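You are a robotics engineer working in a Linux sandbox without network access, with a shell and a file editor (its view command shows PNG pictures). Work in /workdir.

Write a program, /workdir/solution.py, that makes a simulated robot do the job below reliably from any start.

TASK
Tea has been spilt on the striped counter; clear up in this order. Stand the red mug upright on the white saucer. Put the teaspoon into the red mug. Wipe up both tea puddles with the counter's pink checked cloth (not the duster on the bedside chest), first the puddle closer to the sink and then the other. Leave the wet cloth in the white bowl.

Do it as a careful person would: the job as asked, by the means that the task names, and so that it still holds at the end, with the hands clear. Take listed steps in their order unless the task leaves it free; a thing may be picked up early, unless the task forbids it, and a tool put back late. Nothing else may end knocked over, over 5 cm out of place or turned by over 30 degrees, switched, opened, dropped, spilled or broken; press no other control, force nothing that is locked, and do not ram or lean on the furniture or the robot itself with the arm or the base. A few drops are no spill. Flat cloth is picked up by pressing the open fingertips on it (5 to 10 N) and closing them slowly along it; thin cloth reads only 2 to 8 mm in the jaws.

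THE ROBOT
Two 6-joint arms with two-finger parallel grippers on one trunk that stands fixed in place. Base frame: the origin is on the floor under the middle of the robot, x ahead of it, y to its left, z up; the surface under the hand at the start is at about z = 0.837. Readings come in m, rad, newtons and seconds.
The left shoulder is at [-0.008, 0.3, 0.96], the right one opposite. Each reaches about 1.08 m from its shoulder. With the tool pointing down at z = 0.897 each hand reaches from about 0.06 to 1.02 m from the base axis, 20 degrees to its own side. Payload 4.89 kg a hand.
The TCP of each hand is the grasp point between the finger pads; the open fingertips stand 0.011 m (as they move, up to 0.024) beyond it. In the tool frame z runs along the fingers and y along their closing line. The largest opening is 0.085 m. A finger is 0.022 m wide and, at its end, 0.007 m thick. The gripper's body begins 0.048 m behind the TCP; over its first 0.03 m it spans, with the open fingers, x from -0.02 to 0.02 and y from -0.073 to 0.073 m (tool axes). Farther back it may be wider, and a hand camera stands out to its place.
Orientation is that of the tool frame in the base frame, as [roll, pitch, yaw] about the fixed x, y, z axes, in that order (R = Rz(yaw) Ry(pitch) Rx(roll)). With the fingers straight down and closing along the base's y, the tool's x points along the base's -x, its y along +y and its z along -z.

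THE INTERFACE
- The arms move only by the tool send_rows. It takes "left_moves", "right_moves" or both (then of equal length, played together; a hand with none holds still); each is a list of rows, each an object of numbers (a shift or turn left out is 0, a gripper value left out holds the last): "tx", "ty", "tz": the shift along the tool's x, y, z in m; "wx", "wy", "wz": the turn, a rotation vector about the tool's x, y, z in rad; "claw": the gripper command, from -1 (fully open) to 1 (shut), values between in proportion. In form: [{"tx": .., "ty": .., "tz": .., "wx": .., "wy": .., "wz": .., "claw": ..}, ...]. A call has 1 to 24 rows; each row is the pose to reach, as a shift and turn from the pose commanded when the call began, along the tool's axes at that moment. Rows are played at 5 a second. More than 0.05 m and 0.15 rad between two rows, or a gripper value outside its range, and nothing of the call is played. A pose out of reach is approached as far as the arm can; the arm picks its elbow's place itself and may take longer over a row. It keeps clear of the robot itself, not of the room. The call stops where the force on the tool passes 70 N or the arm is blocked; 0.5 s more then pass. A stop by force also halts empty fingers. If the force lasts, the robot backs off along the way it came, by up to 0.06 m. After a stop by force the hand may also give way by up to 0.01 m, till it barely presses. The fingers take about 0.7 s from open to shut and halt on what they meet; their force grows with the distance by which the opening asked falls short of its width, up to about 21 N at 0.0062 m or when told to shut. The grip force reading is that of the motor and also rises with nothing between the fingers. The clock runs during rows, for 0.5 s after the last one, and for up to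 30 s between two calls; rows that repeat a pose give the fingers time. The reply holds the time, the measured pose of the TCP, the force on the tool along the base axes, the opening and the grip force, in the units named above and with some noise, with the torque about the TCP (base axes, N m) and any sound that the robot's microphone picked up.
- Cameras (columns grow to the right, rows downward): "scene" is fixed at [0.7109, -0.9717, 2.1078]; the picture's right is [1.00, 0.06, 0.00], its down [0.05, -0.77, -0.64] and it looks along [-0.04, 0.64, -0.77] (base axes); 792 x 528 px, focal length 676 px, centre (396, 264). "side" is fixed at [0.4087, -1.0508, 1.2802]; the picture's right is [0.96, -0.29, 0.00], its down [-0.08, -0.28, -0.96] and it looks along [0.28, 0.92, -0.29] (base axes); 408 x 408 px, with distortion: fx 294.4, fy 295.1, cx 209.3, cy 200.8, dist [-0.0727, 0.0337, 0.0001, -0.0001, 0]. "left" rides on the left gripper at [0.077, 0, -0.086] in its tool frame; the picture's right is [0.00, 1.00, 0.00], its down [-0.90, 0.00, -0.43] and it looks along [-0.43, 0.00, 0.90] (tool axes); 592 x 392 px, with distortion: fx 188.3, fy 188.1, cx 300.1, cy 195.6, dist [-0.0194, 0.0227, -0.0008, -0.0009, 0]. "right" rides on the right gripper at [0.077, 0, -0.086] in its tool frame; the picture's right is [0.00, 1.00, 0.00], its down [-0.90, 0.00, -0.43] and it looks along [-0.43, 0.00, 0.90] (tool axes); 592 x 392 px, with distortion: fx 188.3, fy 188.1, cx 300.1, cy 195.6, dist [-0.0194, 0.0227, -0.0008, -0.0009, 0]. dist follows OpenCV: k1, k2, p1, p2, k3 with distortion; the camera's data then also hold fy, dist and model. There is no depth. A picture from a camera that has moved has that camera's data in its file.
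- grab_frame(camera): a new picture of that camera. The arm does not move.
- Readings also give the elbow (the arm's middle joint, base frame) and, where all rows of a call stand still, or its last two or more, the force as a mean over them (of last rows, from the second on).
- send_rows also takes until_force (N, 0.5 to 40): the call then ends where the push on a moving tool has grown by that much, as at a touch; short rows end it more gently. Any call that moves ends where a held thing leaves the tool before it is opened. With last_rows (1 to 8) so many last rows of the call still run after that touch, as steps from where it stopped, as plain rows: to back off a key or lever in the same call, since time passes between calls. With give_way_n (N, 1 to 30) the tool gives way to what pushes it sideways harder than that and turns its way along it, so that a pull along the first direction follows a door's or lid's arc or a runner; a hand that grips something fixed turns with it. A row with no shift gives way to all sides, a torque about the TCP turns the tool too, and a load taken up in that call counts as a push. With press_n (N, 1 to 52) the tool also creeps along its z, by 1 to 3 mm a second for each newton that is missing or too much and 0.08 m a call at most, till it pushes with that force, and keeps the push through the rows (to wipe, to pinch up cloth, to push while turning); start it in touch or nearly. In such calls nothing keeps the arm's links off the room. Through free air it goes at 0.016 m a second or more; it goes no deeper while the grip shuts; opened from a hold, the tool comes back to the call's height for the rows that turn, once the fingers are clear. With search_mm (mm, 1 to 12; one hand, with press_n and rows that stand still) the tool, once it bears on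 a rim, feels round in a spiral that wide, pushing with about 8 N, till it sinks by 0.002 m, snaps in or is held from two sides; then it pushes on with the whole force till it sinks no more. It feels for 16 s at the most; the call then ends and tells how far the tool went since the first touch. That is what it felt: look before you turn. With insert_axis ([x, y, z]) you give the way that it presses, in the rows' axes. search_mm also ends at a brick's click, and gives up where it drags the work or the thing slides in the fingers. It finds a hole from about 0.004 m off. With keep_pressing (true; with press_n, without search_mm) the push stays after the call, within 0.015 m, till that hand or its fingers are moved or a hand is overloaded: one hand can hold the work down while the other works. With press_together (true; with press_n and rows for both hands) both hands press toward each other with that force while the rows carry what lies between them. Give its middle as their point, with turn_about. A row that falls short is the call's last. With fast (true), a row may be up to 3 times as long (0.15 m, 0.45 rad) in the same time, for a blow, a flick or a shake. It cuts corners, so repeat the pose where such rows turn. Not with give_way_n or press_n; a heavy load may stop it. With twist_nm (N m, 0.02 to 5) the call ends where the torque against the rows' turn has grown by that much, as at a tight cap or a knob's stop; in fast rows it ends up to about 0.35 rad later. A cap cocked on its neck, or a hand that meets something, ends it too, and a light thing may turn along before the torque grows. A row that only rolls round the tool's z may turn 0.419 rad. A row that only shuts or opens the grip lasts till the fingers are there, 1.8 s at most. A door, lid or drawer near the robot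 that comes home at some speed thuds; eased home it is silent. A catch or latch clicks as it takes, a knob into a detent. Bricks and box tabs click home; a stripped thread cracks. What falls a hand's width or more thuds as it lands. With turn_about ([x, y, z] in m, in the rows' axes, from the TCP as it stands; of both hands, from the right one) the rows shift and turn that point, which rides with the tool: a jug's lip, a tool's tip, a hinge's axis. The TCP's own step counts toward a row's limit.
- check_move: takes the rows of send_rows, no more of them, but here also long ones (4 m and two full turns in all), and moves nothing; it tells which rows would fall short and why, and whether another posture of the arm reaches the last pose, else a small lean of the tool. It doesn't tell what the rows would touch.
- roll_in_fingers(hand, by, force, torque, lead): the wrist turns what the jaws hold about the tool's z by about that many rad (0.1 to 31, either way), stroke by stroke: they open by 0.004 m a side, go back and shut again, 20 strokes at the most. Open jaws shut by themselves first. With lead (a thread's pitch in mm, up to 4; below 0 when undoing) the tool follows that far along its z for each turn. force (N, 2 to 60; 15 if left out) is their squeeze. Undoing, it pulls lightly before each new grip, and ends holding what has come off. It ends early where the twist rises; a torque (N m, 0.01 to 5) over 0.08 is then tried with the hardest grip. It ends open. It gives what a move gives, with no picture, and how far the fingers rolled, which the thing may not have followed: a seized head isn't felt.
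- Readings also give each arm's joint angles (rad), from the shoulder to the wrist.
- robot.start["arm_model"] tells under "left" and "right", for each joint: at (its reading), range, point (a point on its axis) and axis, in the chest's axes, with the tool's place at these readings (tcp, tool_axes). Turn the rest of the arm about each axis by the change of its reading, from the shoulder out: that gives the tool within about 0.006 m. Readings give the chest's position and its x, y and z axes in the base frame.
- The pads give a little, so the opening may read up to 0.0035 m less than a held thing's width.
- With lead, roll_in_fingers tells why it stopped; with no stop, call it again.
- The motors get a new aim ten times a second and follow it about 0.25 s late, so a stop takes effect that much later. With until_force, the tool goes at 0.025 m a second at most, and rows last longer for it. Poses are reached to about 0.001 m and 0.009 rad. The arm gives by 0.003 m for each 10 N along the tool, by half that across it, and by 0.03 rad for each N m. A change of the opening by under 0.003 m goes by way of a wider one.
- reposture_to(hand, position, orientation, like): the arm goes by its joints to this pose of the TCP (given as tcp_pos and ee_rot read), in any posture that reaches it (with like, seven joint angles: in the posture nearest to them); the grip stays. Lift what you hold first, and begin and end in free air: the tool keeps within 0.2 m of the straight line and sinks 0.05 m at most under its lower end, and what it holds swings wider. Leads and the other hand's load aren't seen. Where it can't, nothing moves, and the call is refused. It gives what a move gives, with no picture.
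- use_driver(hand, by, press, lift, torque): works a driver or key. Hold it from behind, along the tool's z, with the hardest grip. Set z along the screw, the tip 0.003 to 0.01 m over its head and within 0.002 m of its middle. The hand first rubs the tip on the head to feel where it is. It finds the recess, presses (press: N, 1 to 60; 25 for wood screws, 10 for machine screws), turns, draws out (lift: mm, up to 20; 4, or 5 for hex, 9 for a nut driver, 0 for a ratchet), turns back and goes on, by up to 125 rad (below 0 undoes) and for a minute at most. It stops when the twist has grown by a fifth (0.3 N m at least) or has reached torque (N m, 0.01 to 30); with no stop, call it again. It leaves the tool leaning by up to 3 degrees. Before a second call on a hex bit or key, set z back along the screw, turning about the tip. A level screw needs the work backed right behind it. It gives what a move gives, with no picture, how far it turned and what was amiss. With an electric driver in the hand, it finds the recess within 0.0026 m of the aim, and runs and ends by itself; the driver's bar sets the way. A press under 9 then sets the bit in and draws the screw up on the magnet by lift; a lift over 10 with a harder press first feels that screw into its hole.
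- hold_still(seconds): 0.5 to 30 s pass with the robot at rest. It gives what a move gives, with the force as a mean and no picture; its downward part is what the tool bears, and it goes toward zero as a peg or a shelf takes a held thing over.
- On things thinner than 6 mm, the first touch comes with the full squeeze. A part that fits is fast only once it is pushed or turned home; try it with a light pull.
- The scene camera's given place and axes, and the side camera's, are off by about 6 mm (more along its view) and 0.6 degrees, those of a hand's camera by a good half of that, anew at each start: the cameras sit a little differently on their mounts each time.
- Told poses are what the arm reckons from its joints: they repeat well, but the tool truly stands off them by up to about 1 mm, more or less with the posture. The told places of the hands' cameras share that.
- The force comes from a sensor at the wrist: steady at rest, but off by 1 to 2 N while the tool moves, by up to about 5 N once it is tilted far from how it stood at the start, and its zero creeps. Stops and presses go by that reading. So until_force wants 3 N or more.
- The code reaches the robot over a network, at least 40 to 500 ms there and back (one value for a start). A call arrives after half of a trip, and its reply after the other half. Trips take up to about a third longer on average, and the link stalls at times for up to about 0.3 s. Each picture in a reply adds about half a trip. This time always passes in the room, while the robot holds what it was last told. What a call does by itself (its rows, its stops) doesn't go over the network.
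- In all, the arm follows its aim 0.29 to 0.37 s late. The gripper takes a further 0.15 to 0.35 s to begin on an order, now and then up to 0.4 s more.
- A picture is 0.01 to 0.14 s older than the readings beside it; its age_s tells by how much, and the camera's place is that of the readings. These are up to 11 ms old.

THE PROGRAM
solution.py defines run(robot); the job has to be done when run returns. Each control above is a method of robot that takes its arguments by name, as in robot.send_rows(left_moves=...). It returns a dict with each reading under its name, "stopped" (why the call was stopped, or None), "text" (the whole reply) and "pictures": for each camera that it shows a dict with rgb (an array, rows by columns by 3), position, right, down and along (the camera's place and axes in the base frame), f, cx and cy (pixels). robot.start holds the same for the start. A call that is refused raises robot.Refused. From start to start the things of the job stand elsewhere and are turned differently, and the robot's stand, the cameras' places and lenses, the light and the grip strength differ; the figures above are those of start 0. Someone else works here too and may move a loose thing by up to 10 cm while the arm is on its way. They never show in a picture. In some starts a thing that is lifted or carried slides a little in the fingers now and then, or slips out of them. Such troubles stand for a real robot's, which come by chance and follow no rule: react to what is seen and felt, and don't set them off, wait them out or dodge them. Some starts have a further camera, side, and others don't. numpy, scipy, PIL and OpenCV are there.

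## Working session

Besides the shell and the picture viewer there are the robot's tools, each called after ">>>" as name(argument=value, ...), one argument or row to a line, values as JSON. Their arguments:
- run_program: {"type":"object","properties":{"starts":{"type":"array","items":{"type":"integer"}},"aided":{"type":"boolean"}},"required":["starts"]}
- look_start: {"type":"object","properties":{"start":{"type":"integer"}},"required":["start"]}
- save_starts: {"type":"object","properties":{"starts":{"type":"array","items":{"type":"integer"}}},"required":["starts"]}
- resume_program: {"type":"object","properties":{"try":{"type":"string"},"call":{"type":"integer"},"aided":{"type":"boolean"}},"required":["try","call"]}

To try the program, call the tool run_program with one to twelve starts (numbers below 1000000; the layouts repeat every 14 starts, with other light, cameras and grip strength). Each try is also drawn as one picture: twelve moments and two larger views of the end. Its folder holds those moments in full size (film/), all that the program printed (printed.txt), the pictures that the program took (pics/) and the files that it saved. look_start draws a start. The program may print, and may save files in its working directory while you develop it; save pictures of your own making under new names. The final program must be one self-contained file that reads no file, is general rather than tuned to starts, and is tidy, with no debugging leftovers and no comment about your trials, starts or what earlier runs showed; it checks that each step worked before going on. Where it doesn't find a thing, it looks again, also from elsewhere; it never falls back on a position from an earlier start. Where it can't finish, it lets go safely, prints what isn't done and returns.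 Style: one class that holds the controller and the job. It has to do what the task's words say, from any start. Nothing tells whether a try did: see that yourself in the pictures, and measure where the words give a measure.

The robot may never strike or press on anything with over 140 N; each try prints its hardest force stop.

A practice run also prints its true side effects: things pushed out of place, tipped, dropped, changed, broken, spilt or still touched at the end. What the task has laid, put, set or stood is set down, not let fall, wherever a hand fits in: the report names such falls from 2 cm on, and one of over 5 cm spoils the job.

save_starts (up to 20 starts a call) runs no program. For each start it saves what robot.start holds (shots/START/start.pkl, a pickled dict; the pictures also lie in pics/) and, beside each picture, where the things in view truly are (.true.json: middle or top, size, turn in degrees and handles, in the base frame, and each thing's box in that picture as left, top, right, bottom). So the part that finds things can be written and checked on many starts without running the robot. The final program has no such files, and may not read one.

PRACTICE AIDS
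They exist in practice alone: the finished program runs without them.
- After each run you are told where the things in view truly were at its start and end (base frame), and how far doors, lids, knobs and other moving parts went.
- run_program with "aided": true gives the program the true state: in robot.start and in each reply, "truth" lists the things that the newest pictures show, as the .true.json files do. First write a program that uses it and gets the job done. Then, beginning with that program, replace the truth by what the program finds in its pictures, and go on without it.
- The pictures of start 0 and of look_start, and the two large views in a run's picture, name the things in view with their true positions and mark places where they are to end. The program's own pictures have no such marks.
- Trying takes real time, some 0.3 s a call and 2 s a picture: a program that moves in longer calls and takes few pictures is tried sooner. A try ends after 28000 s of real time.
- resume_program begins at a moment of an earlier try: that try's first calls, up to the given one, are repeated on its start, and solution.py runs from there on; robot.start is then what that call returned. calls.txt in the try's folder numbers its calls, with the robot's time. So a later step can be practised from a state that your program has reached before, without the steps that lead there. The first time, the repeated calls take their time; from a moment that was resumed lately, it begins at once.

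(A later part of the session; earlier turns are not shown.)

>>> run_program(
  starts=[112,16,4,15,103,111,26],
  aided=true,
)

```text
start 112: the program ran to its end; ended at 121 s after 97 calls; force stops 0; side effects: none; picture: runs/020_start112/film.png
truly, at the start (base frame, m): mug middle [0.958, -0.401, 0.884], turned 109.0 degrees; saucer middle [0.513, -0.337, 0.847], turned 176.0 degrees; teaspoon middle [0.408, -0.045, 0.844], turned -129.0 degrees; checked cloth middle [0.612, 0.313, 0.847], its own corners [[0.541, 0.263, 0.848], [0.537, 0.345, 0.842], [0.537, 0.347, 0.855], [0.534, 0.28, 0.852]], 19% lying open; cereal bowl middle [0.41, 0.36, 0.871], turned 35.0 degrees; cleaner spray head middle [0.442, -0.616, 0.953], turned -20.0 degrees; cleaner spray trigger middle [0.42, -0.608, 1.014], turned to -0.0 degrees (shut 0.0, open 22.0); sink plug middle [0.455, -0.512, 0.851], turned -90.0 degrees; sponge middle [0.34, -0.512, 0.853]
truly, at the end (base frame, m): mug middle [0.517, -0.323, 0.891], turned 97.0 degrees; saucer middle [0.513, -0.337, 0.847], turned 176.0 degrees; teaspoon middle [0.408, -0.045, 0.844], turned -129.0 degrees; checked cloth middle [0.612, 0.313, 0.847], its own corners [[0.541, 0.263, 0.848], [0.537, 0.345, 0.842], [0.537, 0.347, 0.855], [0.534, 0.28, 0.852]], 19% lying open; cereal bowl middle [0.41, 0.36, 0.871], turned 35.0 degrees; cleaner spray head middle [0.442, -0.616, 0.953], turned -20.0 degrees; cleaner spray trigger middle [0.42, -0.608, 1.014], turned to -0.0 degrees (shut 0.0, open 22.0); nozzle cap middle [0.465, -0.722, 1.031], turned -110.0 degrees; cleaner spray bottle middle [0.46, -0.622, 0.921], turned -20.0 degrees; washing-up liquid middle [0.465, -0.722, 0.935], turned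 -110.0 degrees; mug middle [0.338, -0.615, 0.884], turned 70.0 degrees; tumbler middle [0.34, -0.729, 0.883], turned -90.0 degrees; sink plug middle [0.455, -0.512, 0.851], turned -90.0 degrees; sponge middle [0.34, -0.512, 0.853]
truly, parts that move: cleaner spray trigger turns from 0 (shut) to 22 (open) degrees: -0 at the start, -0 to -0 on the way, -0 at the end; tap nozzle turns from 0 (shut) to 28 (open) degrees: -0 at the start, -0 to -0 on the way, -0 at the end; tap hose turns from 0 (shut) to 22 (open) degrees: -0 at the start, -0 to -0 on the way, -0 at the end; top counter drawer slides from 0 (shut) to 380 (open) mm: 0 at the start, 0 to 0 on the way, 0 at the end
Trying to stand the mug on the saucer: the mug has slid in the fingers
Trying to stand the mug on the saucer: the mug has slid in the fingers
All done.

start 16: the program ran to its end; ended at 96 s after 65 calls; force stops 0; side effects: none; picture: runs/020_start16/film.png
truly, at the start (base frame, m): mug middle [0.818, -0.064, 0.884], turned -91.0 degrees; saucer middle [0.442, -0.17, 0.847], turned -176.0 degrees; teaspoon middle [0.515, 0.246, 0.844], turned 65.0 degrees; checked cloth middle [0.662, 0.413, 0.847], its own corners [[0.591, 0.363, 0.848], [0.587, 0.445, 0.842], [0.587, 0.447, 0.855], [0.584, 0.38, 0.852]], 19% lying open; cereal bowl middle [0.481, 0.43, 0.871], turned -165.0 degrees; cleaner spray trigger middle [0.47, -0.518, 1.014], turned to -0.0 degrees (shut 0.0, open 22.0); cleaner spray head middle [0.492, -0.526, 0.953], turned -20.0 degrees; tap nozzle middle [0.941, 0.518, 1.048], turned to -0.0 degrees (shut 0.0, open 28.0)
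truly, at the end (base frame, m): mug middle [0.437, -0.187, 0.891], turned -92.0 degrees; saucer middle [0.442, -0.17, 0.847], turned -176.0 degrees; teaspoon middle [0.515, 0.246, 0.844], turned 65.0 degrees; checked cloth middle [0.662, 0.413, 0.847], its own corners [[0.591, 0.363, 0.848], [0.587, 0.445, 0.842], [0.587, 0.447, 0.855], [0.584, 0.38, 0.852]], 19% lying open; cereal bowl middle [0.481, 0.43, 0.871], turned -165.0 degrees; nozzle cap middle [0.515, -0.632, 1.031], turned -110.0 degrees; cleaner spray head middle [0.492, -0.526, 0.953], turned -20.0 degrees; cleaner spray trigger middle [0.47, -0.518, 1.014], turned to -0.0 degrees (shut 0.0, open 22.0); washing-up liquid middle [0.515, -0.632, 0.935], turned -110.0 degrees; cleaner spray bottle middle [0.51, -0.532, 0.921], turned -20.0 degrees; tumbler middle [0.39, -0.639, 0.883], turned -90.0 degrees; mug middle [0.388, -0.524, 0.884], turned 70.0 degrees; sponge middle [0.39, -0.422, 0.853]
truly, parts that move: cleaner spray trigger turns from 0 (shut) to 22 (open) degrees: -0 at the start, -0 to -0 on the way, -0 at the end; tap nozzle turns from 0 (shut) to 28 (open) degrees: -0 at the start, -0 to -0 on the way, -0 at the end; top counter drawer slides from 0 (shut) to 380 (open) mm: 0 at the start, 0 to 0 on the way, 0 at the end
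All done.

start 4: the program ran to its end; ended at 108 s after 87 calls; force stops 0; side effects: none; picture: runs/020_start4/film.png
truly, at the start (base frame, m): mug middle [0.982, -0.269, 0.884], turned 77.0 degrees; saucer middle [0.452, -0.204, 0.847], turned -10.0 degrees; teaspoon middle [0.339, 0.049, 0.844], turned 149.0 degrees; checked cloth middle [0.612, 0.313, 0.847], its own corners [[0.541, 0.263, 0.848], [0.537, 0.345, 0.842], [0.537, 0.347, 0.855], [0.534, 0.28, 0.852]], 19% lying open; cereal bowl middle [0.346, 0.319, 0.871], turned -154.0 degrees; cleaner spray head middle [0.442, -0.593, 0.953], turned -20.0 degrees; cleaner spray trigger middle [0.42, -0.585, 1.014], turned to -0.0 degrees (shut 0.0, open 22.0); sink plug middle [0.455, -0.489, 0.851], turned -90.0 degrees; cleaner spray bottle middle [0.46, -0.599, 0.921], turned -20.0 degrees; sponge middle [0.34, -0.489, 0.853]; nozzle cap middle [0.465, -0.699, 1.031], turned -110.0 degrees
truly, at the end (base frame, m): mug middle [0.484, -0.196, 0.896], turned 61.0 degrees; saucer middle [0.452, -0.204, 0.847], turned -10.0 degrees; teaspoon middle [0.339, 0.049, 0.844], turned 149.0 degrees; checked cloth middle [0.612, 0.313, 0.847], its own corners [[0.541, 0.263, 0.848], [0.537, 0.345, 0.842], [0.537, 0.347, 0.855], [0.534, 0.28, 0.852]], 19% lying open; cereal bowl middle [0.346, 0.319, 0.871], turned -154.0 degrees; cleaner spray head middle [0.442, -0.593, 0.953], turned -20.0 degrees; nozzle cap middle [0.465, -0.699, 1.031], turned -110.0 degrees; cleaner spray trigger middle [0.42, -0.585, 1.014], turned to -0.0 degrees (shut 0.0, open 22.0); washing-up liquid middle [0.465, -0.699, 0.935], turned -110.0 degrees; cleaner spray bottle middle [0.46, -0.599, 0.921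], turned -20.0 degrees; mug middle [0.338, -0.592, 0.884], turned 70.0 degrees; tumbler middle [0.34, -0.706, 0.883], turned -90.0 degrees; sink plug middle [0.455, -0.489, 0.851], turned -90.0 degrees; sponge middle [0.34, -0.489, 0.853]
truly, parts that move: cleaner spray trigger turns from 0 (shut) to 22 (open) degrees: -0 at the start, -0 to -0 on the way, -0 at the end; tap nozzle turns from 0 (shut) to 28 (open) degrees: -0 at the start, -0 to -0 on the way, -0 at the end; tap hose turns from 0 (shut) to 22 (open) degrees: -0 at the start, -0 to -0 on the way, -0 at the end; top counter drawer slides from 0 (shut) to 380 (open) mm: 0 at the start, 0 to 0 on the way, 0 at the end
Trying to stand the mug on the saucer: the mug has slid in the fingers
Trying to stand the mug on the saucer: the mug has slid in the fingers
All done.

start 15: the program ran to its end; ended at 423 s after 249 calls; force stops 0; side effects: none; picture: runs/020_start15/film.png
truly, at the start (base frame, m): mug middle [0.888, -0.375, 0.884], turned -30.0 degrees; saucer middle [0.386, -0.202, 0.847], turned -175.0 degrees; teaspoon middle [0.436, 0.106, 0.844], turned -162.0 degrees; checked cloth middle [0.662, 0.363, 0.847], its own corners [[0.591, 0.313, 0.848], [0.587, 0.395, 0.842], [0.587, 0.397, 0.855], [0.584, 0.33, 0.852]], 19% lying open; cereal bowl middle [0.409, 0.402, 0.871], turned 105.0 degrees; cleaner spray head middle [0.492, -0.569, 0.953], turned -20.0 degrees; cleaner spray trigger middle [0.47, -0.561, 1.014], turned to -0.0 degrees (shut 0.0, open 22.0); sink plug middle [0.505, -0.465, 0.851], turned -90.0 degrees; sponge middle [0.39, -0.465, 0.853]
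truly, at the end (base frame, m): mug middle [0.42, -0.222, 0.898], turned -33.0 degrees; saucer middle [0.386, -0.202, 0.847], turned -175.0 degrees; teaspoon middle [0.436, 0.106, 0.844], turned -162.0 degrees; checked cloth middle [0.662, 0.363, 0.847], its own corners [[0.591, 0.313, 0.848], [0.587, 0.395, 0.842], [0.587, 0.397, 0.855], [0.584, 0.33, 0.852]], 19% lying open; cereal bowl middle [0.409, 0.402, 0.871], turned 105.0 degrees; cleaner spray head middle [0.492, -0.569, 0.953], turned -20.0 degrees; nozzle cap middle [0.515, -0.675, 1.031], turned -110.0 degrees; cleaner spray trigger middle [0.47, -0.561, 1.014], turned to -0.0 degrees (shut 0.0, open 22.0); washing-up liquid middle [0.515, -0.675, 0.935], turned -110.0 degrees; cleaner spray bottle middle [0.51, -0.575, 0.921], turned -20.0 degrees; mug middle [0.388, -0.567, 0.884], turned 70.0 degrees; tumbler middle [0.39, -0.682, 0.883], turned -90.0 degrees; sponge middle [0.39, -0.465, 0.853]; sink plug middle [0.505, -0.465, 0.851], turned -90.0 degrees
truly, parts that move: cleaner spray trigger turns from 0 (shut) to 22 (open) degrees: -0 at the start, -0 to -0 on the way, -0 at the end; tap nozzle turns from 0 (shut) to 28 (open) degrees: -0 at the start, -0 to -0 on the way, -0 at the end; top counter drawer slides from 0 (shut) to 380 (open) mm: 0 at the start, 0 to 0 on the way, 0 at the end
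Trying to stand the mug on the saucer: the mug has slid in the fingers
Trying to stand the mug on the saucer: the mug has slid in the fingers
Trying to stand the mug on the saucer: the mug is no longer under the hand
Trying to stand the mug on the saucer: the mug is no longer under the hand
Trying to stand the mug on the saucer: the mug is no longer under the hand
Trying to stand the mug on the saucer: the mug is no longer under the hand
Trying to stand the mug on the saucer: the mug is no longer under the hand
Trying to stand the mug on the saucer: the mug is no longer under the hand
Not done: stand the mug on the saucer; put the spoon into the mug; wipe the puddle nearer the sink; wipe the other puddle; leave the cloth in the bowl; see the mug still on the saucer

start 103: the program ran to its end; ended at 374 s after 257 calls; force stops 0; side effects: none; picture: runs/020_start103/film.png
truly, at the start (base frame, m): mug middle [0.865, -0.213, 0.884], turned -11.0 degrees; saucer middle [0.484, -0.306, 0.847], turned 136.0 degrees; teaspoon middle [0.516, -0.035, 0.844], turned 80.0 degrees; checked cloth middle [0.662, 0.313, 0.847], its own corners [[0.591, 0.263, 0.848], [0.587, 0.345, 0.842], [0.587, 0.347, 0.855], [0.584, 0.28, 0.852]], 19% lying open; cereal bowl middle [0.449, 0.356, 0.871], turned 17.0 degrees; cleaner spray head middle [0.492, -0.633, 0.953], turned -20.0 degrees; cleaner spray trigger middle [0.47, -0.625, 1.014], turned to -0.0 degrees (shut 0.0, open 22.0); sink plug middle [0.505, -0.529, 0.851], turned -90.0 degrees; sponge middle [0.39, -0.529, 0.853]
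truly, at the end (base frame, m): mug middle [0.527, -0.305, 0.899], turned -12.0 degrees; saucer middle [0.484, -0.306, 0.847], turned 136.0 degrees; teaspoon middle [0.516, -0.035, 0.844], turned 80.0 degrees; checked cloth middle [0.662, 0.313, 0.847], its own corners [[0.591, 0.263, 0.848], [0.587, 0.345, 0.842], [0.587, 0.347, 0.855], [0.584, 0.28, 0.852]], 19% lying open; cereal bowl middle [0.449, 0.356, 0.871], turned 17.0 degrees; cleaner spray head middle [0.492, -0.633, 0.953], turned -20.0 degrees; cleaner spray trigger middle [0.47, -0.625, 1.014], turned to -0.0 degrees (shut 0.0, open 22.0); nozzle cap middle [0.515, -0.739, 1.031], turned -110.0 degrees; cleaner spray bottle middle [0.51, -0.639, 0.921], turned -20.0 degrees; washing-up liquid middle [0.515, -0.739, 0.935], turned -110.0 degrees; mug middle [0.388, -0.632, 0.884], turned 70.0 degrees; tumbler middle [0.39, -0.746, 0.883], turned -90.0 degrees; sponge middle [0.39, -0.529, 0.853]; sink plug middle [0.505, -0.529, 0.851], turned -90.0 degrees
truly, parts that move: cleaner spray trigger turns from 0 (shut) to 22 (open) degrees: -0 at the start, -0 to -0 on the way, -0 at the end; tap nozzle turns from 0 (shut) to 28 (open) degrees: -0 at the start, -0 to -0 on the way, -0 at the end; top counter drawer slides from 0 (shut) to 380 (open) mm: 0 at the start, 0 to 0 on the way, 0 at the end
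Trying to stand the mug on the saucer: the mug has slid in the fingers
Trying to stand the mug on the saucer: the mug is no longer under the hand
Trying to stand the mug on the saucer: the mug is no longer under the hand
Trying to stand the mug on the saucer: the mug is no longer under the hand
Trying to stand the mug on the saucer: the mug is no longer under the hand
Trying to stand the mug on the saucer: the mug is no longer under the hand
Trying to stand the mug on the saucer: the mug is no longer under the hand
Trying to stand the mug on the saucer: the mug is no longer under the hand
Not done: stand the mug on the saucer; put the spoon into the mug; wipe the puddle nearer the sink; wipe the other puddle; leave the cloth in the bowl; see the mug still on the saucer

start 111: the program ran to its end; ended at 183 s after 123 calls; force stops 0; side effects: none; picture: runs/020_start111/film.png
truly, at the start (base frame, m): mug middle [0.689, -0.283, 0.884], turned -105.0 degrees; saucer middle [0.489, -0.235, 0.847], turned 155.0 degrees; teaspoon middle [0.464, -0.022, 0.844], turned 0.0 degrees; checked cloth middle [0.662, 0.413, 0.847], its own corners [[0.591, 0.363, 0.848], [0.587, 0.445, 0.842], [0.587, 0.447, 0.855], [0.584, 0.38, 0.852]], 19% lying open; cereal bowl middle [0.447, 0.384, 0.871], turned 65.0 degrees; cleaner spray trigger middle [0.494, -0.57, 1.014], turned to -0.0 degrees (shut 0.0, open 22.0); cleaner spray head middle [0.516, -0.578, 0.953], turned -20.0 degrees; sink plug middle [0.529, -0.475, 0.851], turned -90.0 degrees
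truly, at the end (base frame, m): mug middle [0.508, -0.252, 0.894], turned -108.0 degrees; saucer middle [0.489, -0.235, 0.847], turned 154.0 degrees; teaspoon middle [0.464, -0.022, 0.844], turned 0.0 degrees; checked cloth middle [0.662, 0.413, 0.847], its own corners [[0.591, 0.363, 0.848], [0.587, 0.445, 0.842], [0.587, 0.447, 0.855], [0.584, 0.38, 0.852]], 19% lying open; cereal bowl middle [0.447, 0.384, 0.871], turned 65.0 degrees; cleaner spray head middle [0.516, -0.578, 0.953], turned -20.0 degrees; nozzle cap middle [0.539, -0.685, 1.031], turned -110.0 degrees; cleaner spray trigger middle [0.494, -0.57, 1.014], turned to -0.0 degrees (shut 0.0, open 22.0); washing-up liquid middle [0.539, -0.685, 0.935], turned -110.0 degrees; cleaner spray bottle middle [0.534, -0.585, 0.921], turned -20.0 degrees; mug middle [0.412, -0.578, 0.884], turned 70.0 degrees; tumbler middle [0.414, -0.692, 0.883], turned -90.0 degrees; sponge middle [0.414, -0.475, 0.853]; sink plug middle [0.529, -0.475, 0.851], turned -90.0 degrees
truly, parts that move: cleaner spray trigger turns from 0 (shut) to 22 (open) degrees: -0 at the start, -0 to -0 on the way, -0 at the end; tap nozzle turns from 0 (shut) to 28 (open) degrees: -0 at the start, -0 to -0 on the way, -0 at the end; top counter drawer slides from 0 (shut) to 380 (open) mm: 0 at the start, 0 to 0 on the way, 0 at the end
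Trying to stand the mug on the saucer: the mug has slid in the fingers
Trying to stand the mug on the saucer: the mug is no longer under the hand
Trying to stand the mug on the saucer: the mug is no longer under the hand
All done.

start 26: the program ran to its end; ended at 142 s after 91 calls; force stops 0; side effects: none; picture: runs/020_start26/film.png
truly, at the start (base frame, m): mug middle [0.759, -0.341, 0.884], turned -58.0 degrees; saucer middle [0.457, -0.233, 0.847], turned 167.0 degrees; teaspoon middle [0.523, 0.09, 0.844], turned 67.0 degrees; checked cloth middle [0.712, 0.413, 0.847], its own corners [[0.641, 0.363, 0.848], [0.637, 0.445, 0.842], [0.637, 0.447, 0.855], [0.634, 0.38, 0.852]], 19% lying open; cereal bowl middle [0.52, 0.403, 0.871], turned -46.0 degrees; cleaner spray trigger middle [0.52, -0.53, 1.014], turned to -0.0 degrees (shut 0.0, open 22.0); cleaner spray head middle [0.542, -0.538, 0.953], turned -20.0 degrees; sponge middle [0.44, -0.434, 0.853]; sink plug middle [0.555, -0.434, 0.851], turned -90.0 degrees; cleaner spray bottle middle [0.56, -0.544, 0.921], turned -20.0 degrees
truly, at the end (base frame, m): mug middle [0.46, -0.243, 0.891], turned -53.0 degrees; saucer middle [0.455, -0.233, 0.847], turned 169.0 degrees; teaspoon middle [0.523, 0.09, 0.844], turned 67.0 degrees; checked cloth middle [0.712, 0.413, 0.847], its own corners [[0.641, 0.363, 0.848], [0.637, 0.445, 0.842], [0.637, 0.447, 0.855], [0.634, 0.38, 0.852]], 19% lying open; cereal bowl middle [0.52, 0.403, 0.871], turned -46.0 degrees; nozzle cap middle [0.565, -0.644, 1.031], turned -110.0 degrees; cleaner spray head middle [0.542, -0.538, 0.953], turned -20.0 degrees; cleaner spray trigger middle [0.52, -0.53, 1.014], turned to -0.0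 degrees (shut 0.0, open 22.0); washing-up liquid middle [0.565, -0.644, 0.935], turned -110.0 degrees; cleaner spray bottle middle [0.56, -0.544, 0.921], turned -20.0 degrees; mug middle [0.438, -0.537, 0.884], turned 70.0 degrees; tumbler middle [0.44, -0.651, 0.883], turned -90.0 degrees; sponge middle [0.44, -0.434, 0.853]
truly, parts that move: cleaner spray trigger turns from 0 (shut) to 22 (open) degrees: -0 at the start, -0 to -0 on the way, -0 at the end; top counter drawer slides from 0 (shut) to 380 (open) mm: 0 at the start, 0 to 0 on the way, 0 at the end
Trying to stand the mug on the saucer: the mug has slid in the fingers
Trying to stand the mug on the saucer: the mug has slid in the fingers
All done.
```

```bash
cd /workdir; for d in runs/020*; do echo -n "$d: "; grep -h "IOU\|Trying" $d/log.txt | sed 's/ *IOU 0//; s/Trying.*: /!/' | tr '\n' ' '; echo; done
```

```text
runs/020_start103: .946 .934 .931 .927 .926 .920 .931 .837 .731 .726 !the mug has slid in the fingers !the mug is no longer under the hand !the mug is no longer under the hand !the mug is no longer under the hand !the mug is no longer under the hand !the mug is no longer under the hand !the mug is no longer under the hand !the mug is no longer under the hand 
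runs/020_start111: .899 .911 .894 .795 .760 .727 !the mug has slid in the fingers !the mug is no longer under the hand !the mug is no longer under the hand 
runs/020_start112: .345 !the mug has slid in the fingers .961 .962 .954 .946 .948 .948 .946 .947 .945 .943 .933 .702 !the mug has slid in the fingers .862 .889 
runs/020_start15: .932 .912 .929 .923 .916 .900 .903 .908 .883 .890 .721 !the mug has slid in the fingers .827 .779 .734 .697 !the mug has slid in the fingers !the mug is no longer under the hand !the mug is no longer under the hand !the mug is no longer under the hand !the mug is no longer under the hand !the mug is no longer under the hand !the mug is no longer under the hand 
runs/020_start16: .921 .920 .919 .918 .913 .921 .922 .917 .855 .857 .854 
runs/020_start26: .910 .916 .881 .886 .893 .699 !the mug has slid in the fingers .754 .671 !the mug has slid in the fingers .851 .851 .846 .884 
runs/020_start4: .982 .985 .977 .871 .868 .869 .866 .859 .785 .774 .710 !the mug has slid in the fingers .911 .802 .735 .728 !the mug has slid in the fingers 
```

```bash
cd /workdir; ls; ls dev src; wc -l src/*; cat src/a_head.py
```

```text
dev
pics
runs
shots
solution.py
src
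start0
dev:
a.png
b.png
build.sh
cal.pkl
cam.py
core0.py
data.py
e1.py
e2.py
e3.py
e4.py
e5.py
ed.py
inject.py
lg.sh
lifts.py
load.py
nocloth.py
onlycloth.py
onlymug.py
p1.py
p2.py
p3.py
sheet.py
sp.pkl
spoon_rows.npy
t1.py
t_above.py
t_cal.py
t_dish.py
t_ik.py
t_iou.py
t_mc.py
t_mem.py
t_mug.py
t_mug2.py
t_plan.py
t_pud.py
t_q.py
t_r.py
t_rest.py
t_slide.py
t_sp2.py
t_sp3.py
t_sp4.py
t_spoon.py
t_v.py
t_wipe.py
t_x.py
tail.py
truth.py
x_carry.py

src:
a_head.py
b_vision.py
c_things.py
d_job.py
  153 src/a_head.py
  263 src/b_vision.py
  200 src/c_things.py
  490 src/d_job.py
 1106 total
"""Clear up spilt tea: mug on the saucer, spoon in the mug, puddles wiped, cloth in the bowl.

A hand's pose is written (x, y, z, yaw, lean).  With yaw = lean = 0 the fingers point down and
close along the base's y.  Lean tips the tool about its closing line: above 0 the camera swings
under the hand, below 0 over it.  Everything is found with the two hand cameras.
"""
import itertools

import cv2
import numpy as np
from scipy import ndimage
from scipy.optimize import least_squares
from scipy.spatial.distance import cdist
from scipy.spatial.transform import Rotation

COUNTER_Z = 0.837
MUG_RADIUS, MUG_HEIGHT, MUG_WALL, MUG_FLOOR = 0.040, 0.095, 0.004, 0.008
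MUG_PLAY = 0.014  # how far from the saucer's middle the mug may stand
DISH_RADIUS = 0.075
SAUCER_HEIGHT, SAUCER_WELL, BOWL_HEIGHT = 0.020, 0.009, 0.068
SPOON_LENGTH = 0.14
FULL_OPENING = 0.085
OVERRUN = 0.1  # how far a hand travels on after losing what it carries
UP = np.array([0.0, 0.0, 1.0])
SIDE = {"left": 1, "right": -1}
OTHER = {"left": "right", "right": "left"}
CAMERA_PLACE = np.array([0.077, 0.0, -0.086])

# Balls (x, y, z, radius; tool frame) round the fingers, and round the knuckles, the body and the camera.
FINGER_BALLS = np.array([[0, 0.03, 0, 0.024], [0, -0.03, 0, 0.024]])
HAND_BALLS = np.array([[0, 0.04, -0.06, 0.03], [0, -0.04, -0.06, 0.03], [0, 0, -0.11, 0.058],
                       [0, 0, -0.17, 0.05], [0.083, 0, -0.097, 0.025]])

# The part of the counter within reach (centre, half sizes), and each hand's views of it; it rests at the first.
WORKSPACE = (np.array([0.7, 0.05]), np.array([0.45, 0.65]))
OUTLOOKS = {"left": np.array([[0.48, 0.37, 1.23, 0, -0.05], [0.58, 0.33, 1.20, 0, 0.4], [0.68, 0.02, 1.14, 0, 0.1],
                              [0.53, 0.12, 1.08, 0, -0.25], [0.45, -0.02, 1.06, -1.8, -0.1]]),
            "right": np.array([[0.45, -0.62, 1.25, 0, 0], [0.52, -0.32, 1.22, 0, -0.1], [0.64, -0.22, 1.20, 0, 0.45],
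                               [0.53, -0.05, 1.08, 0, -0.25], [0.45, 0.08, 1.06, 1.8, -0.1]])}


# ---------------------------------------------------------------------------------- geometry

def wrap(angle):
    return (angle + np.pi) % (2 * np.pi) - np.pi


def norm(vectors):
    return np.linalg.norm(vectors, axis=-1)


def unit(vectors):
    return vectors / np.maximum(norm(vectors), 1e-9)[..., None]


def heading(angle):
    """Level unit vectors at these angles from the base's x."""
    return np.stack([np.cos(angle), np.sin(angle), np.zeros_like(angle)], -1)


def at_height(xy, height):
    """Points so high above the counter."""
    xy = np.asarray(xy, float)[..., :2]
    return np.concatenate([xy, np.full(xy.shape[:-1] + (1,), COUNTER_Z + height)], -1)


def tool_axes(pose):
    """Rotation matrices of poses; the columns are the tool's x, y and z."""
    yaw, lean = pose[..., 3], pose[..., 4, None]
    closing = heading(yaw + np.pi / 2)
    along = heading(yaw) * np.sin(lean) - UP * np.cos(lean)
    return np.stack([np.cross(closing, along), closing, along], -1)


def fingertip_reach(opening):
    """How far the fingertips stand beyond the TCP."""
    return 0.024 - 0.013 * (opening / FULL_OPENING) ** 2.5


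def balls(centres, radius):
    """Rows of (x, y, z, radius)."""
    centres = np.asarray(centres, float)
    return np.concatenate([centres, np.broadcast_to(radius, centres.shape[:-1])[..., None]], -1)


def poses_at(points, yaw, lean):
    """Poses from TCP places, yaws and leans that broadcast together."""
    return np.stack(np.broadcast_arrays(*np.moveaxis(np.asarray(points, float), -1, 0), yaw, lean), -1)


def raised(poses, by):
    return poses + np.multiply.outer(by, [0, 0, 1, 0, 0])


def from_tool(poses, vector):
    """A vector of the tool frame in the base's axes."""
    return (tool_axes(poses) @ np.asarray(vector, float)[..., None])[..., 0]


def placed(poses, tool_balls):
    """Where balls that ride with the tool are at these poses."""
    return balls(poses[..., None, :3] + tool_balls[:, :3] @ np.swapaxes(tool_axes(poses), -1, -2), tool_balls[:, 3])


def combinations(*choices):
    """Every combination of the choices, one flat array for each."""
    return [values.ravel() for values in np.meshgrid(*choices, indexing="ij")]


def between(*poses, steps=6):
    """Poses along the straight ways from each of these (candidate, 5) arrays to the next."""
    poses = np.broadcast_arrays(*map(np.atleast_2d, poses))
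    return np.concatenate([np.linspace(a, b, steps, axis=1) for a, b in zip(poses, poses[1:])], 1)


def arm_shape(hand, poses):
    """Balls round the hand and wrist, and how near the arm is to a limit (0 easy, 1 at the limit)."""
    inward = -SIDE[hand]
    shoulder = np.array([0.06, 0.42 * SIDE[hand], 0.96])
    axes = tool_axes(poses)
    wrist = poses[..., :3] - 0.242 * axes[..., 2]
    out = (wrist - shoulder)[..., :2]
    swing = np.arctan2(out[..., 1], out[..., 0]) - inward * np.arcsin(np.minimum(0.134 / norm(out), 1))
    hinge = heading(swing + np.pi / 2)
    link = unit(np.cross(axes[..., 2], hinge))
    knuckle = wrist - 0.1 * link
    forearm_end = knuckle - inward * 0.134 * hinge
    roll = np.arctan2(-(link * axes[..., 1]).sum(-1), -(link * axes[..., 0]).sum(-1))
    roll = poses[..., 3] - swing + wrap(roll - poses[..., 3] + swing)
    limits = [(norm(forearm_end - shoulder) - 0.765) / 0.045, (0.36 - norm(out)) / 0.13, (np.abs(roll) - 2.5) / 0.48,
              (np.abs(swing) - 1.2) / 0.4, (np.abs((hinge * axes[..., 2]).sum(-1)) - 0.7) / 0.2]
    joints = np.stack([wrist, knuckle, forearm_end], -2)
    return np.concatenate([placed(poses, HAND_BALLS), balls(joints, 0.075)], -2), np.max(limits, 0).clip(0)


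def gaps(first, second):
    """The least gap between each set of balls in the first and the balls of the second."""
    batches = np.array_split(first.reshape(-1, 4)[:, :3], 1 + first.size // 20000)
    distances = np.concatenate([(cdist(batch, second[:, :3]) - second[:, 3]).min(1) for batch in batches])
    return (distances.reshape(first.shape[:-1]) - first[..., 3]).min(-1)


def require(condition, trouble):
    if not condition:
        raise RuntimeError(trouble)


def easiest(strain, cost, what):
    """Index of the cheapest choice that the arm can manage."""
    require(strain.min() < 1, f"{what} is out of reach")
    return np.argmin(np.where(strain < 1, cost + 2 * strain ** 2, np.inf))
```

```bash
cd /workdir; cat src/b_vision.py
```

```text
# ---------------------------------------------------------------------------------- pictures

def project(pic, points):
    """Pixels of base-frame points; far outside the picture for those behind the camera."""
    rays = points - pic["position"]
    depth = np.maximum(rays @ pic["along"], 1e-4)
    x, y = rays @ pic["right"] / depth, rays @ pic["down"] / depth
    k1, k2, p1, p2, k3 = pic["dist"]
    r2 = np.minimum(x * x + y * y, 5.0)
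    radial = 1 + r2 * (k1 + r2 * (k2 + r2 * k3)) + np.clip(2 * (p1 * y + p2 * x), -0.1, 0.1)
    u = (x * radial + p2 * r2) * pic["f"] + pic["cx"]
    v = (y * radial + p1 * r2) * pic["fy"] + pic["cy"]
    return np.clip(np.stack([u, v], -1), -9999, 9999)


def on_plane(pic, pixels, height=0.0):
    """Where the rays of these pixels meet the level plane so high above the counter."""
    lens = np.array([[pic["f"], 0, pic["cx"]], [0, pic["fy"], pic["cy"]], [0, 0, 1]])
    flat = cv2.undistortPoints(np.reshape(pixels, (-1, 1, 2)).astype(float), lens, pic["dist"])[:, 0]
    rays = flat[:, :1] * pic["right"] + flat[:, 1:] * pic["down"] + pic["along"]
    drop = COUNTER_Z + height - pic["position"][2]
    return (pic["position"] + rays * drop / np.minimum(rays[:, 2:], -0.02))[:, :2]


def sample(image, pixels):
    """The image's values at these pixels; NaN outside it."""
    flat = pixels.reshape(-1, 2).astype(np.float32)
    padded = np.pad(flat, ((0, -len(flat) % 512), (0, 0))).reshape(-1, 512, 2)
    values = cv2.remap(image, padded, None, cv2.INTER_LINEAR, borderValue=(np.nan,) * 4)
    return values.reshape((-1,) + image.shape[2:])[:len(flat)].reshape(pixels.shape[:-1] + image.shape[2:])


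def blur(image, sigma):
    """Gaussian blur that leaves NaN (unseen) pixels out."""
    seen = np.isfinite(image)
    total = cv2.GaussianBlur(np.where(seen, image, 0).astype(np.float32), (0, 0), sigma)
    weight = cv2.GaussianBlur(seen.astype(np.float32), (0, 0), sigma)
    return np.where(seen, total / np.maximum(weight, 1e-6), np.nan).astype(np.float32)


def mean_under(image, stencil, least_seen=0.6):
    """The image's mean under a stencil at every place; NaN where too little of it is seen."""
    seen = np.isfinite(image)
    stencil = (stencil / stencil.sum()).astype(np.float32)
    total, weight = (cv2.filter2D(layer.astype(np.float32), -1, stencil, borderType=cv2.BORDER_CONSTANT)
                     for layer in (np.where(seen, image, 0), seen))
    return np.where(weight > least_seen, total / np.maximum(weight, 1e-6), np.nan)


def remounted(pic, error):
    """The picture with its camera shifted and turned along and about its own axes."""
    axes = np.stack([pic["right"], pic["down"], pic["along"]], 1)
    right, down, along = (axes @ Rotation.from_rotvec(error[3:6]).as_matrix()).T
    return {**pic, "position": pic["position"] + axes @ error[:3], "right": right, "down": down, "along": along}


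def prepared(frame, opening):
    """Adds "tone" to a hand camera's frame: log colour, 0 for the lit counter, NaN behind the gripper."""
    pic = {"fy": frame["f"], "dist": np.zeros(5), **frame}
    pic.update({key: np.asarray(pic[key], float) for key in ("position", "right", "down", "along", "dist")})
    tone = np.log(np.asarray(pic["rgb"], np.float32) + 8)
    rows, columns = tone.shape[:2]
    share = opening / FULL_OPENING
    tip_row, tip_half = pic["cy"] + 5 + 16 * share ** 2.5, 24 + 68 * share
    outline = [(pic["cx"] - tip_half, tip_row), (pic["cx"] + tip_half, tip_row),
               (columns, rows - 35), (columns, rows), (0, rows), (0, rows - 35)]
    hidden = cv2.fillPoly(np.zeros((rows, columns), np.uint8), [np.int32(outline)], 1) > 0
    shown = tone[~hidden][::7]
    pale = shown[np.ptp(shown, axis=1) < 0.6]
    tone -= np.median(pale[pale[:, 1] >= np.median(pale[:, 1])], axis=0)
    return {**pic, "whole_tone": tone, "tone": np.where(hidden[..., None], np.float32("nan"), tone)}


def plane_grid(centre, half_size, cell, height=0.0):
    """A level grid of points; its rows go along x, its columns along y."""
    half_x, half_y = np.broadcast_to(half_size, 2)
    xs, ys = np.arange(-half_x, half_x, cell), np.arange(-half_y, half_y, cell)
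    return at_height(np.stack(np.meshgrid(centre[0] + xs, centre[1] + ys, indexing="ij"), -1), height)


def peaks(score, spacing, count):
    """Indices of the highest local maxima."""
    score = np.nan_to_num(score, nan=-np.inf)
    found = np.argwhere((score == ndimage.maximum_filter(score, spacing)) & np.isfinite(score))
    return [tuple(index) for index in found[np.argsort(-score[tuple(found.T)])[:count]]]


def matched_pixels(first, second):
    """Pairs of pixels that show the same bit of the counter's grain in two views."""
    cell, patch, slack = 0.0015, 16, 16
    grid = plane_grid((first["position"] + second["position"]) / 2, 0.33, cell)
    tops = [sample(pic["tone"], project(pic, grid))[..., 1] for pic in (first, second)]
    tops = [np.clip(blur(top, 1.0) - blur(top, 3.0), -0.08, 0.08) for top in tops]
    edge, matches = patch + slack, []
    for i, j in itertools.product(range(edge, len(grid) - edge, 18), repeat=2):
        piece = tops[0][i - patch:i + patch + 1, j - patch:j + patch + 1]
        around = tops[1][i - edge:i + edge + 1, j - edge:j + edge + 1]
        if np.isnan(piece).any() or np.isnan(around).any():
            continue
        fit = cv2.matchTemplate(around, piece, cv2.TM_CCOEFF_NORMED)
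        summit = np.argwhere(fit > 0.6 * abs(fit.max()))
        if fit.max() > 0.55 and np.ptp(summit, axis=0).max() <= 6:
            shift = np.average(summit, axis=0, weights=fit[tuple(summit.T)] - 0.6 * fit.max()) - slack
            matches.append((project(first, grid[i, j]), project(second, grid[i, j] + cell * np.append(shift, 0))))
    return np.reshape(matches, (-1, 2, 2))


def mount_error(pics):
    """How a hand camera sits off its told place, so that its views of the counter agree."""
    pairs = [(a, b, matched_pixels(a, b)) for a, b in itertools.combinations(pics, 2)]
    spread = np.array([0.004] * 3 + [0.007] * 3)

    def misfit(scaled, tolerance):
        terms = [scaled]
        for a, b, pixels in pairs:
            if len(pixels):
                gaps = (on_plane(remounted(a, scaled * spread), pixels[:, 0])
                        - on_plane(remounted(b, scaled * spread), pixels[:, 1]))
                terms.append((gaps / np.hypot(1, norm(gaps) / tolerance)[:, None]).ravel() / 0.001)
        return np.concatenate(terms)

    scaled = np.zeros(6)
    for tolerance in (0.02, 0.005, 0.0015):
        scaled = least_squares(misfit, scaled, args=(tolerance,)).x
    return scaled * spread


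def edge_steps(pic, field, pieces, gap=1.3):
    """How sharply the field changes across each short piece of a curve; NaN where it is hidden."""
    pixels = project(pic, pieces)
    across = unit(np.gradient(pixels, axis=-2))[..., ::-1] * [gap, -gap]
    step = sample(field, pixels + across) - sample(field, pixels - across)
    return norm(step.reshape(pixels.shape[:-1] + (-1,)).mean(-2))


def fit_outline(pic, field, outline, guess, span, contrast, steps=7):
    """Moves a model outline onto the field's edges; gives its parameters and its pieces' edge steps."""
    best, span = np.array(guess, float), np.array(span, float)
    lattice = np.array(list(itertools.product(np.linspace(-1, 1, steps), repeat=len(best))))
    for gap in (3.0, 2.0, 1.5, 1.0, 1.0):
        tried = best + span * lattice
        found = edge_steps(pic, blur(field, gap / 2), outline(tried), gap)
        best = tried[np.nansum(found / (found + contrast), axis=1).argmax()]
        span *= 0.45
    return best, edge_steps(pic, field, outline(best[None]))[0]


def in_pieces(start, end, count):
    """A range cut into so many short runs of five values."""
    return start + (end - start) * (np.arange(count * 5).reshape(count, 5) + 0.5) / (count * 5)


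# ---------------------------------------------------------------------------------- the things

def redness(tone):
    """1 for the mug's red, 0 for the counter, the pink cloth and brown wood."""
    red, green, blue = np.moveaxis(tone, -1, 0)
    return np.clip((red - np.maximum(green, blue) - np.abs(green - blue) - 0.03) / 0.4, 0, 1)


def rosy(tone):
    """Pixels of the red mug or the pink cloth."""
    smooth = blur(tone, 1.0)
    return (smooth[..., 0] - smooth[..., 1] > 0.25) & (smooth[..., 2] - smooth[..., 1] > -0.03)


def mug_outline(pic, feet, axes):
    """Rim, foot and sides of mugs with these foot centres and axes, as this camera sees them."""
    to_camera = pic["position"] - feet
    to_camera -= axes * (to_camera * axes).sum(-1, keepdims=True)
    side = np.arccos(np.minimum(MUG_RADIUS / norm(to_camera), 0.95))[:, None, None]
    front, feet, axes = (v[:, None, None] for v in (unit(to_camera), feet, axes))
    flank = np.cross(axes, front)

    def wall(angle, height, radius=MUG_RADIUS):
        angle, height = (v[..., None] for v in np.broadcast_arrays(angle + 0 * side, height))
        return feet + axes * height + radius * (front * np.cos(angle) + flank * np.sin(angle))

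    heights = in_pieces(0.012, MUG_HEIGHT, 4)
    return np.concatenate([wall(in_pieces(-np.pi, np.pi, 16), MUG_HEIGHT, MUG_RADIUS - 0.0025),
                           wall(side * in_pieces(-0.9, 0.9, 6), 0.004, MUG_RADIUS - 0.001),
                           wall(side, heights), wall(-side, heights)], 1)


def handle_points(foot, angle):
    """The middle line of the mug's handle."""
    arc = np.linspace(-1.3, 1.3, 11)[:, None]
    out = heading(np.asarray(angle))[..., None, :]
    return foot + out * (MUG_RADIUS + 0.033 * np.cos(arc)) + UP * (0.052 + 0.029 * np.sin(arc))


def handle_heading(pic, foot):
    """The side of the mug on which red shows beside its body."""
    red = redness(pic["whole_tone"])
    red[np.isnan(pic["tone"][..., 0]) & (pic["whole_tone"][..., 0] < -1.2)] = np.nan
    body = cv2.convexHull(np.int32(project(pic, mug_outline(pic, foot[None], UP[None])).reshape(-1, 2)))
    red[ndimage.binary_dilation(cv2.fillPoly(np.zeros(red.shape, np.uint8), [body], 1), iterations=2)] = np.nan
    angles = np.radians(np.arange(-180, 180, 4.0))
    votes = np.nansum(sample(red, project(pic, handle_points(foot, angles))) - 0.3, axis=1)
    return angles[sum(ndimage.gaussian_filter1d(votes, width, mode="wrap") / width for width in (1, 6)).argmax()]


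def find_mug(pics, near, within, saucer):
    """The upright red mug: (x, y, heading of its handle, height of its foot over the counter), or None."""
    sightings = []
    for pic in pics:
        red = redness(pic["tone"])
        for patch in patches(ndimage.binary_closing(blur(red, 1.0) > 0.85, iterations=3))[:3]:
            place = np.median(on_plane(pic, np.argwhere(patch)[:, ::-1], MUG_HEIGHT / 2), axis=0)
            place += 0.03 * unit(place - pic["position"][:2])
            if patch.sum() < 60 or (np.abs(place - near[:2]) > np.add(within, 0.05)).any():
                continue
            height = SAUCER_WELL if saucer is not None and norm(place - saucer) < DISH_RADIUS else 0.0
            place, steps = fit_outline(pic, red, lambda places: mug_outline(pic, at_height(places, height), UP[None]),
                                       place, (0.055, 0.055), 0.4, steps=27)
            if np.sum(steps > 0.15) >= 10:
                foot = at_height(place, height)
                sightings.append((norm(foot - pic["position"]) / np.sum(steps > 0.15),
                                  np.array([*place, handle_heading(pic, foot), height])))
    return nearest(sightings)


def red_overlap(first, second):
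    """How well the mug's red covers the same pixels in two pictures, from 0 to 1."""
    old, new = (blur(redness(pic["tone"]), 1.0) > 0.85 for pic in (first, second))
    return np.sum(old & new) / max(np.sum(old | new), 1)


def whiteness(tone):
    """High for white china, lit or shaded; low for the beige counter and for dark or coloured things."""
    red, green, blue = np.moveaxis(tone, -1, 0)
    limit = np.minimum(green + 1.1, 0.45 - 2 * np.abs(red - green))
    return np.clip(np.minimum(blue - red, limit), -0.08, 0.25)


def find_dish(pics, near, within, height):
    """Centre of the white dish whose rim is so high (the saucer or the bowl), or None."""
    cell = 0.004
    grid = plane_grid(near, np.add(within, 0.1), cell, height)
    radius = np.hypot(*np.mgrid[-24:25, -24:25]) * cell
    ring = heading(in_pieces(0, 2 * np.pi, 36))

    def rim(places, out=0.0):
        return at_height(places, height - 0.001)[..., None, None, :] + (DISH_RADIUS + out) * ring

    best, most = None, 0.55
    for pic in pics:
        field = np.dstack([2 * whiteness(pic["tone"]), pic["tone"][..., 1]])
        field[ndimage.binary_dilation(rosy(pic["tone"]), iterations=2)] = np.nan
        top = sample(blur(field, 1.0), project(pic, grid))[..., 0]
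        score = (mean_under(top, (radius > 0.05) & (radius < 0.072), 0.2)
                 - mean_under(top, (radius > 0.078) & (radius < 0.096), 0.2))
        score[(np.abs(grid[..., :2] - near[:2]) > within).any(-1)] = np.nan
        for index in peaks(score, 9, 4):
            place, steps = fit_outline(pic, field, rim, grid[index][:2], (0.015, 0.015), 0.2, steps=11)
            inner, outer = (sample(field, project(pic, rim(place, out)))[..., 0].mean(1) for out in (-0.004, 0.004))
            seen = np.isfinite(steps + inner + outer)
            share = np.sum((inner - outer > 0.06) & (steps > 0.08)) / (max(seen.sum(), 12) + 6)
            if share > most:
                best, most = place, share
    return best
```

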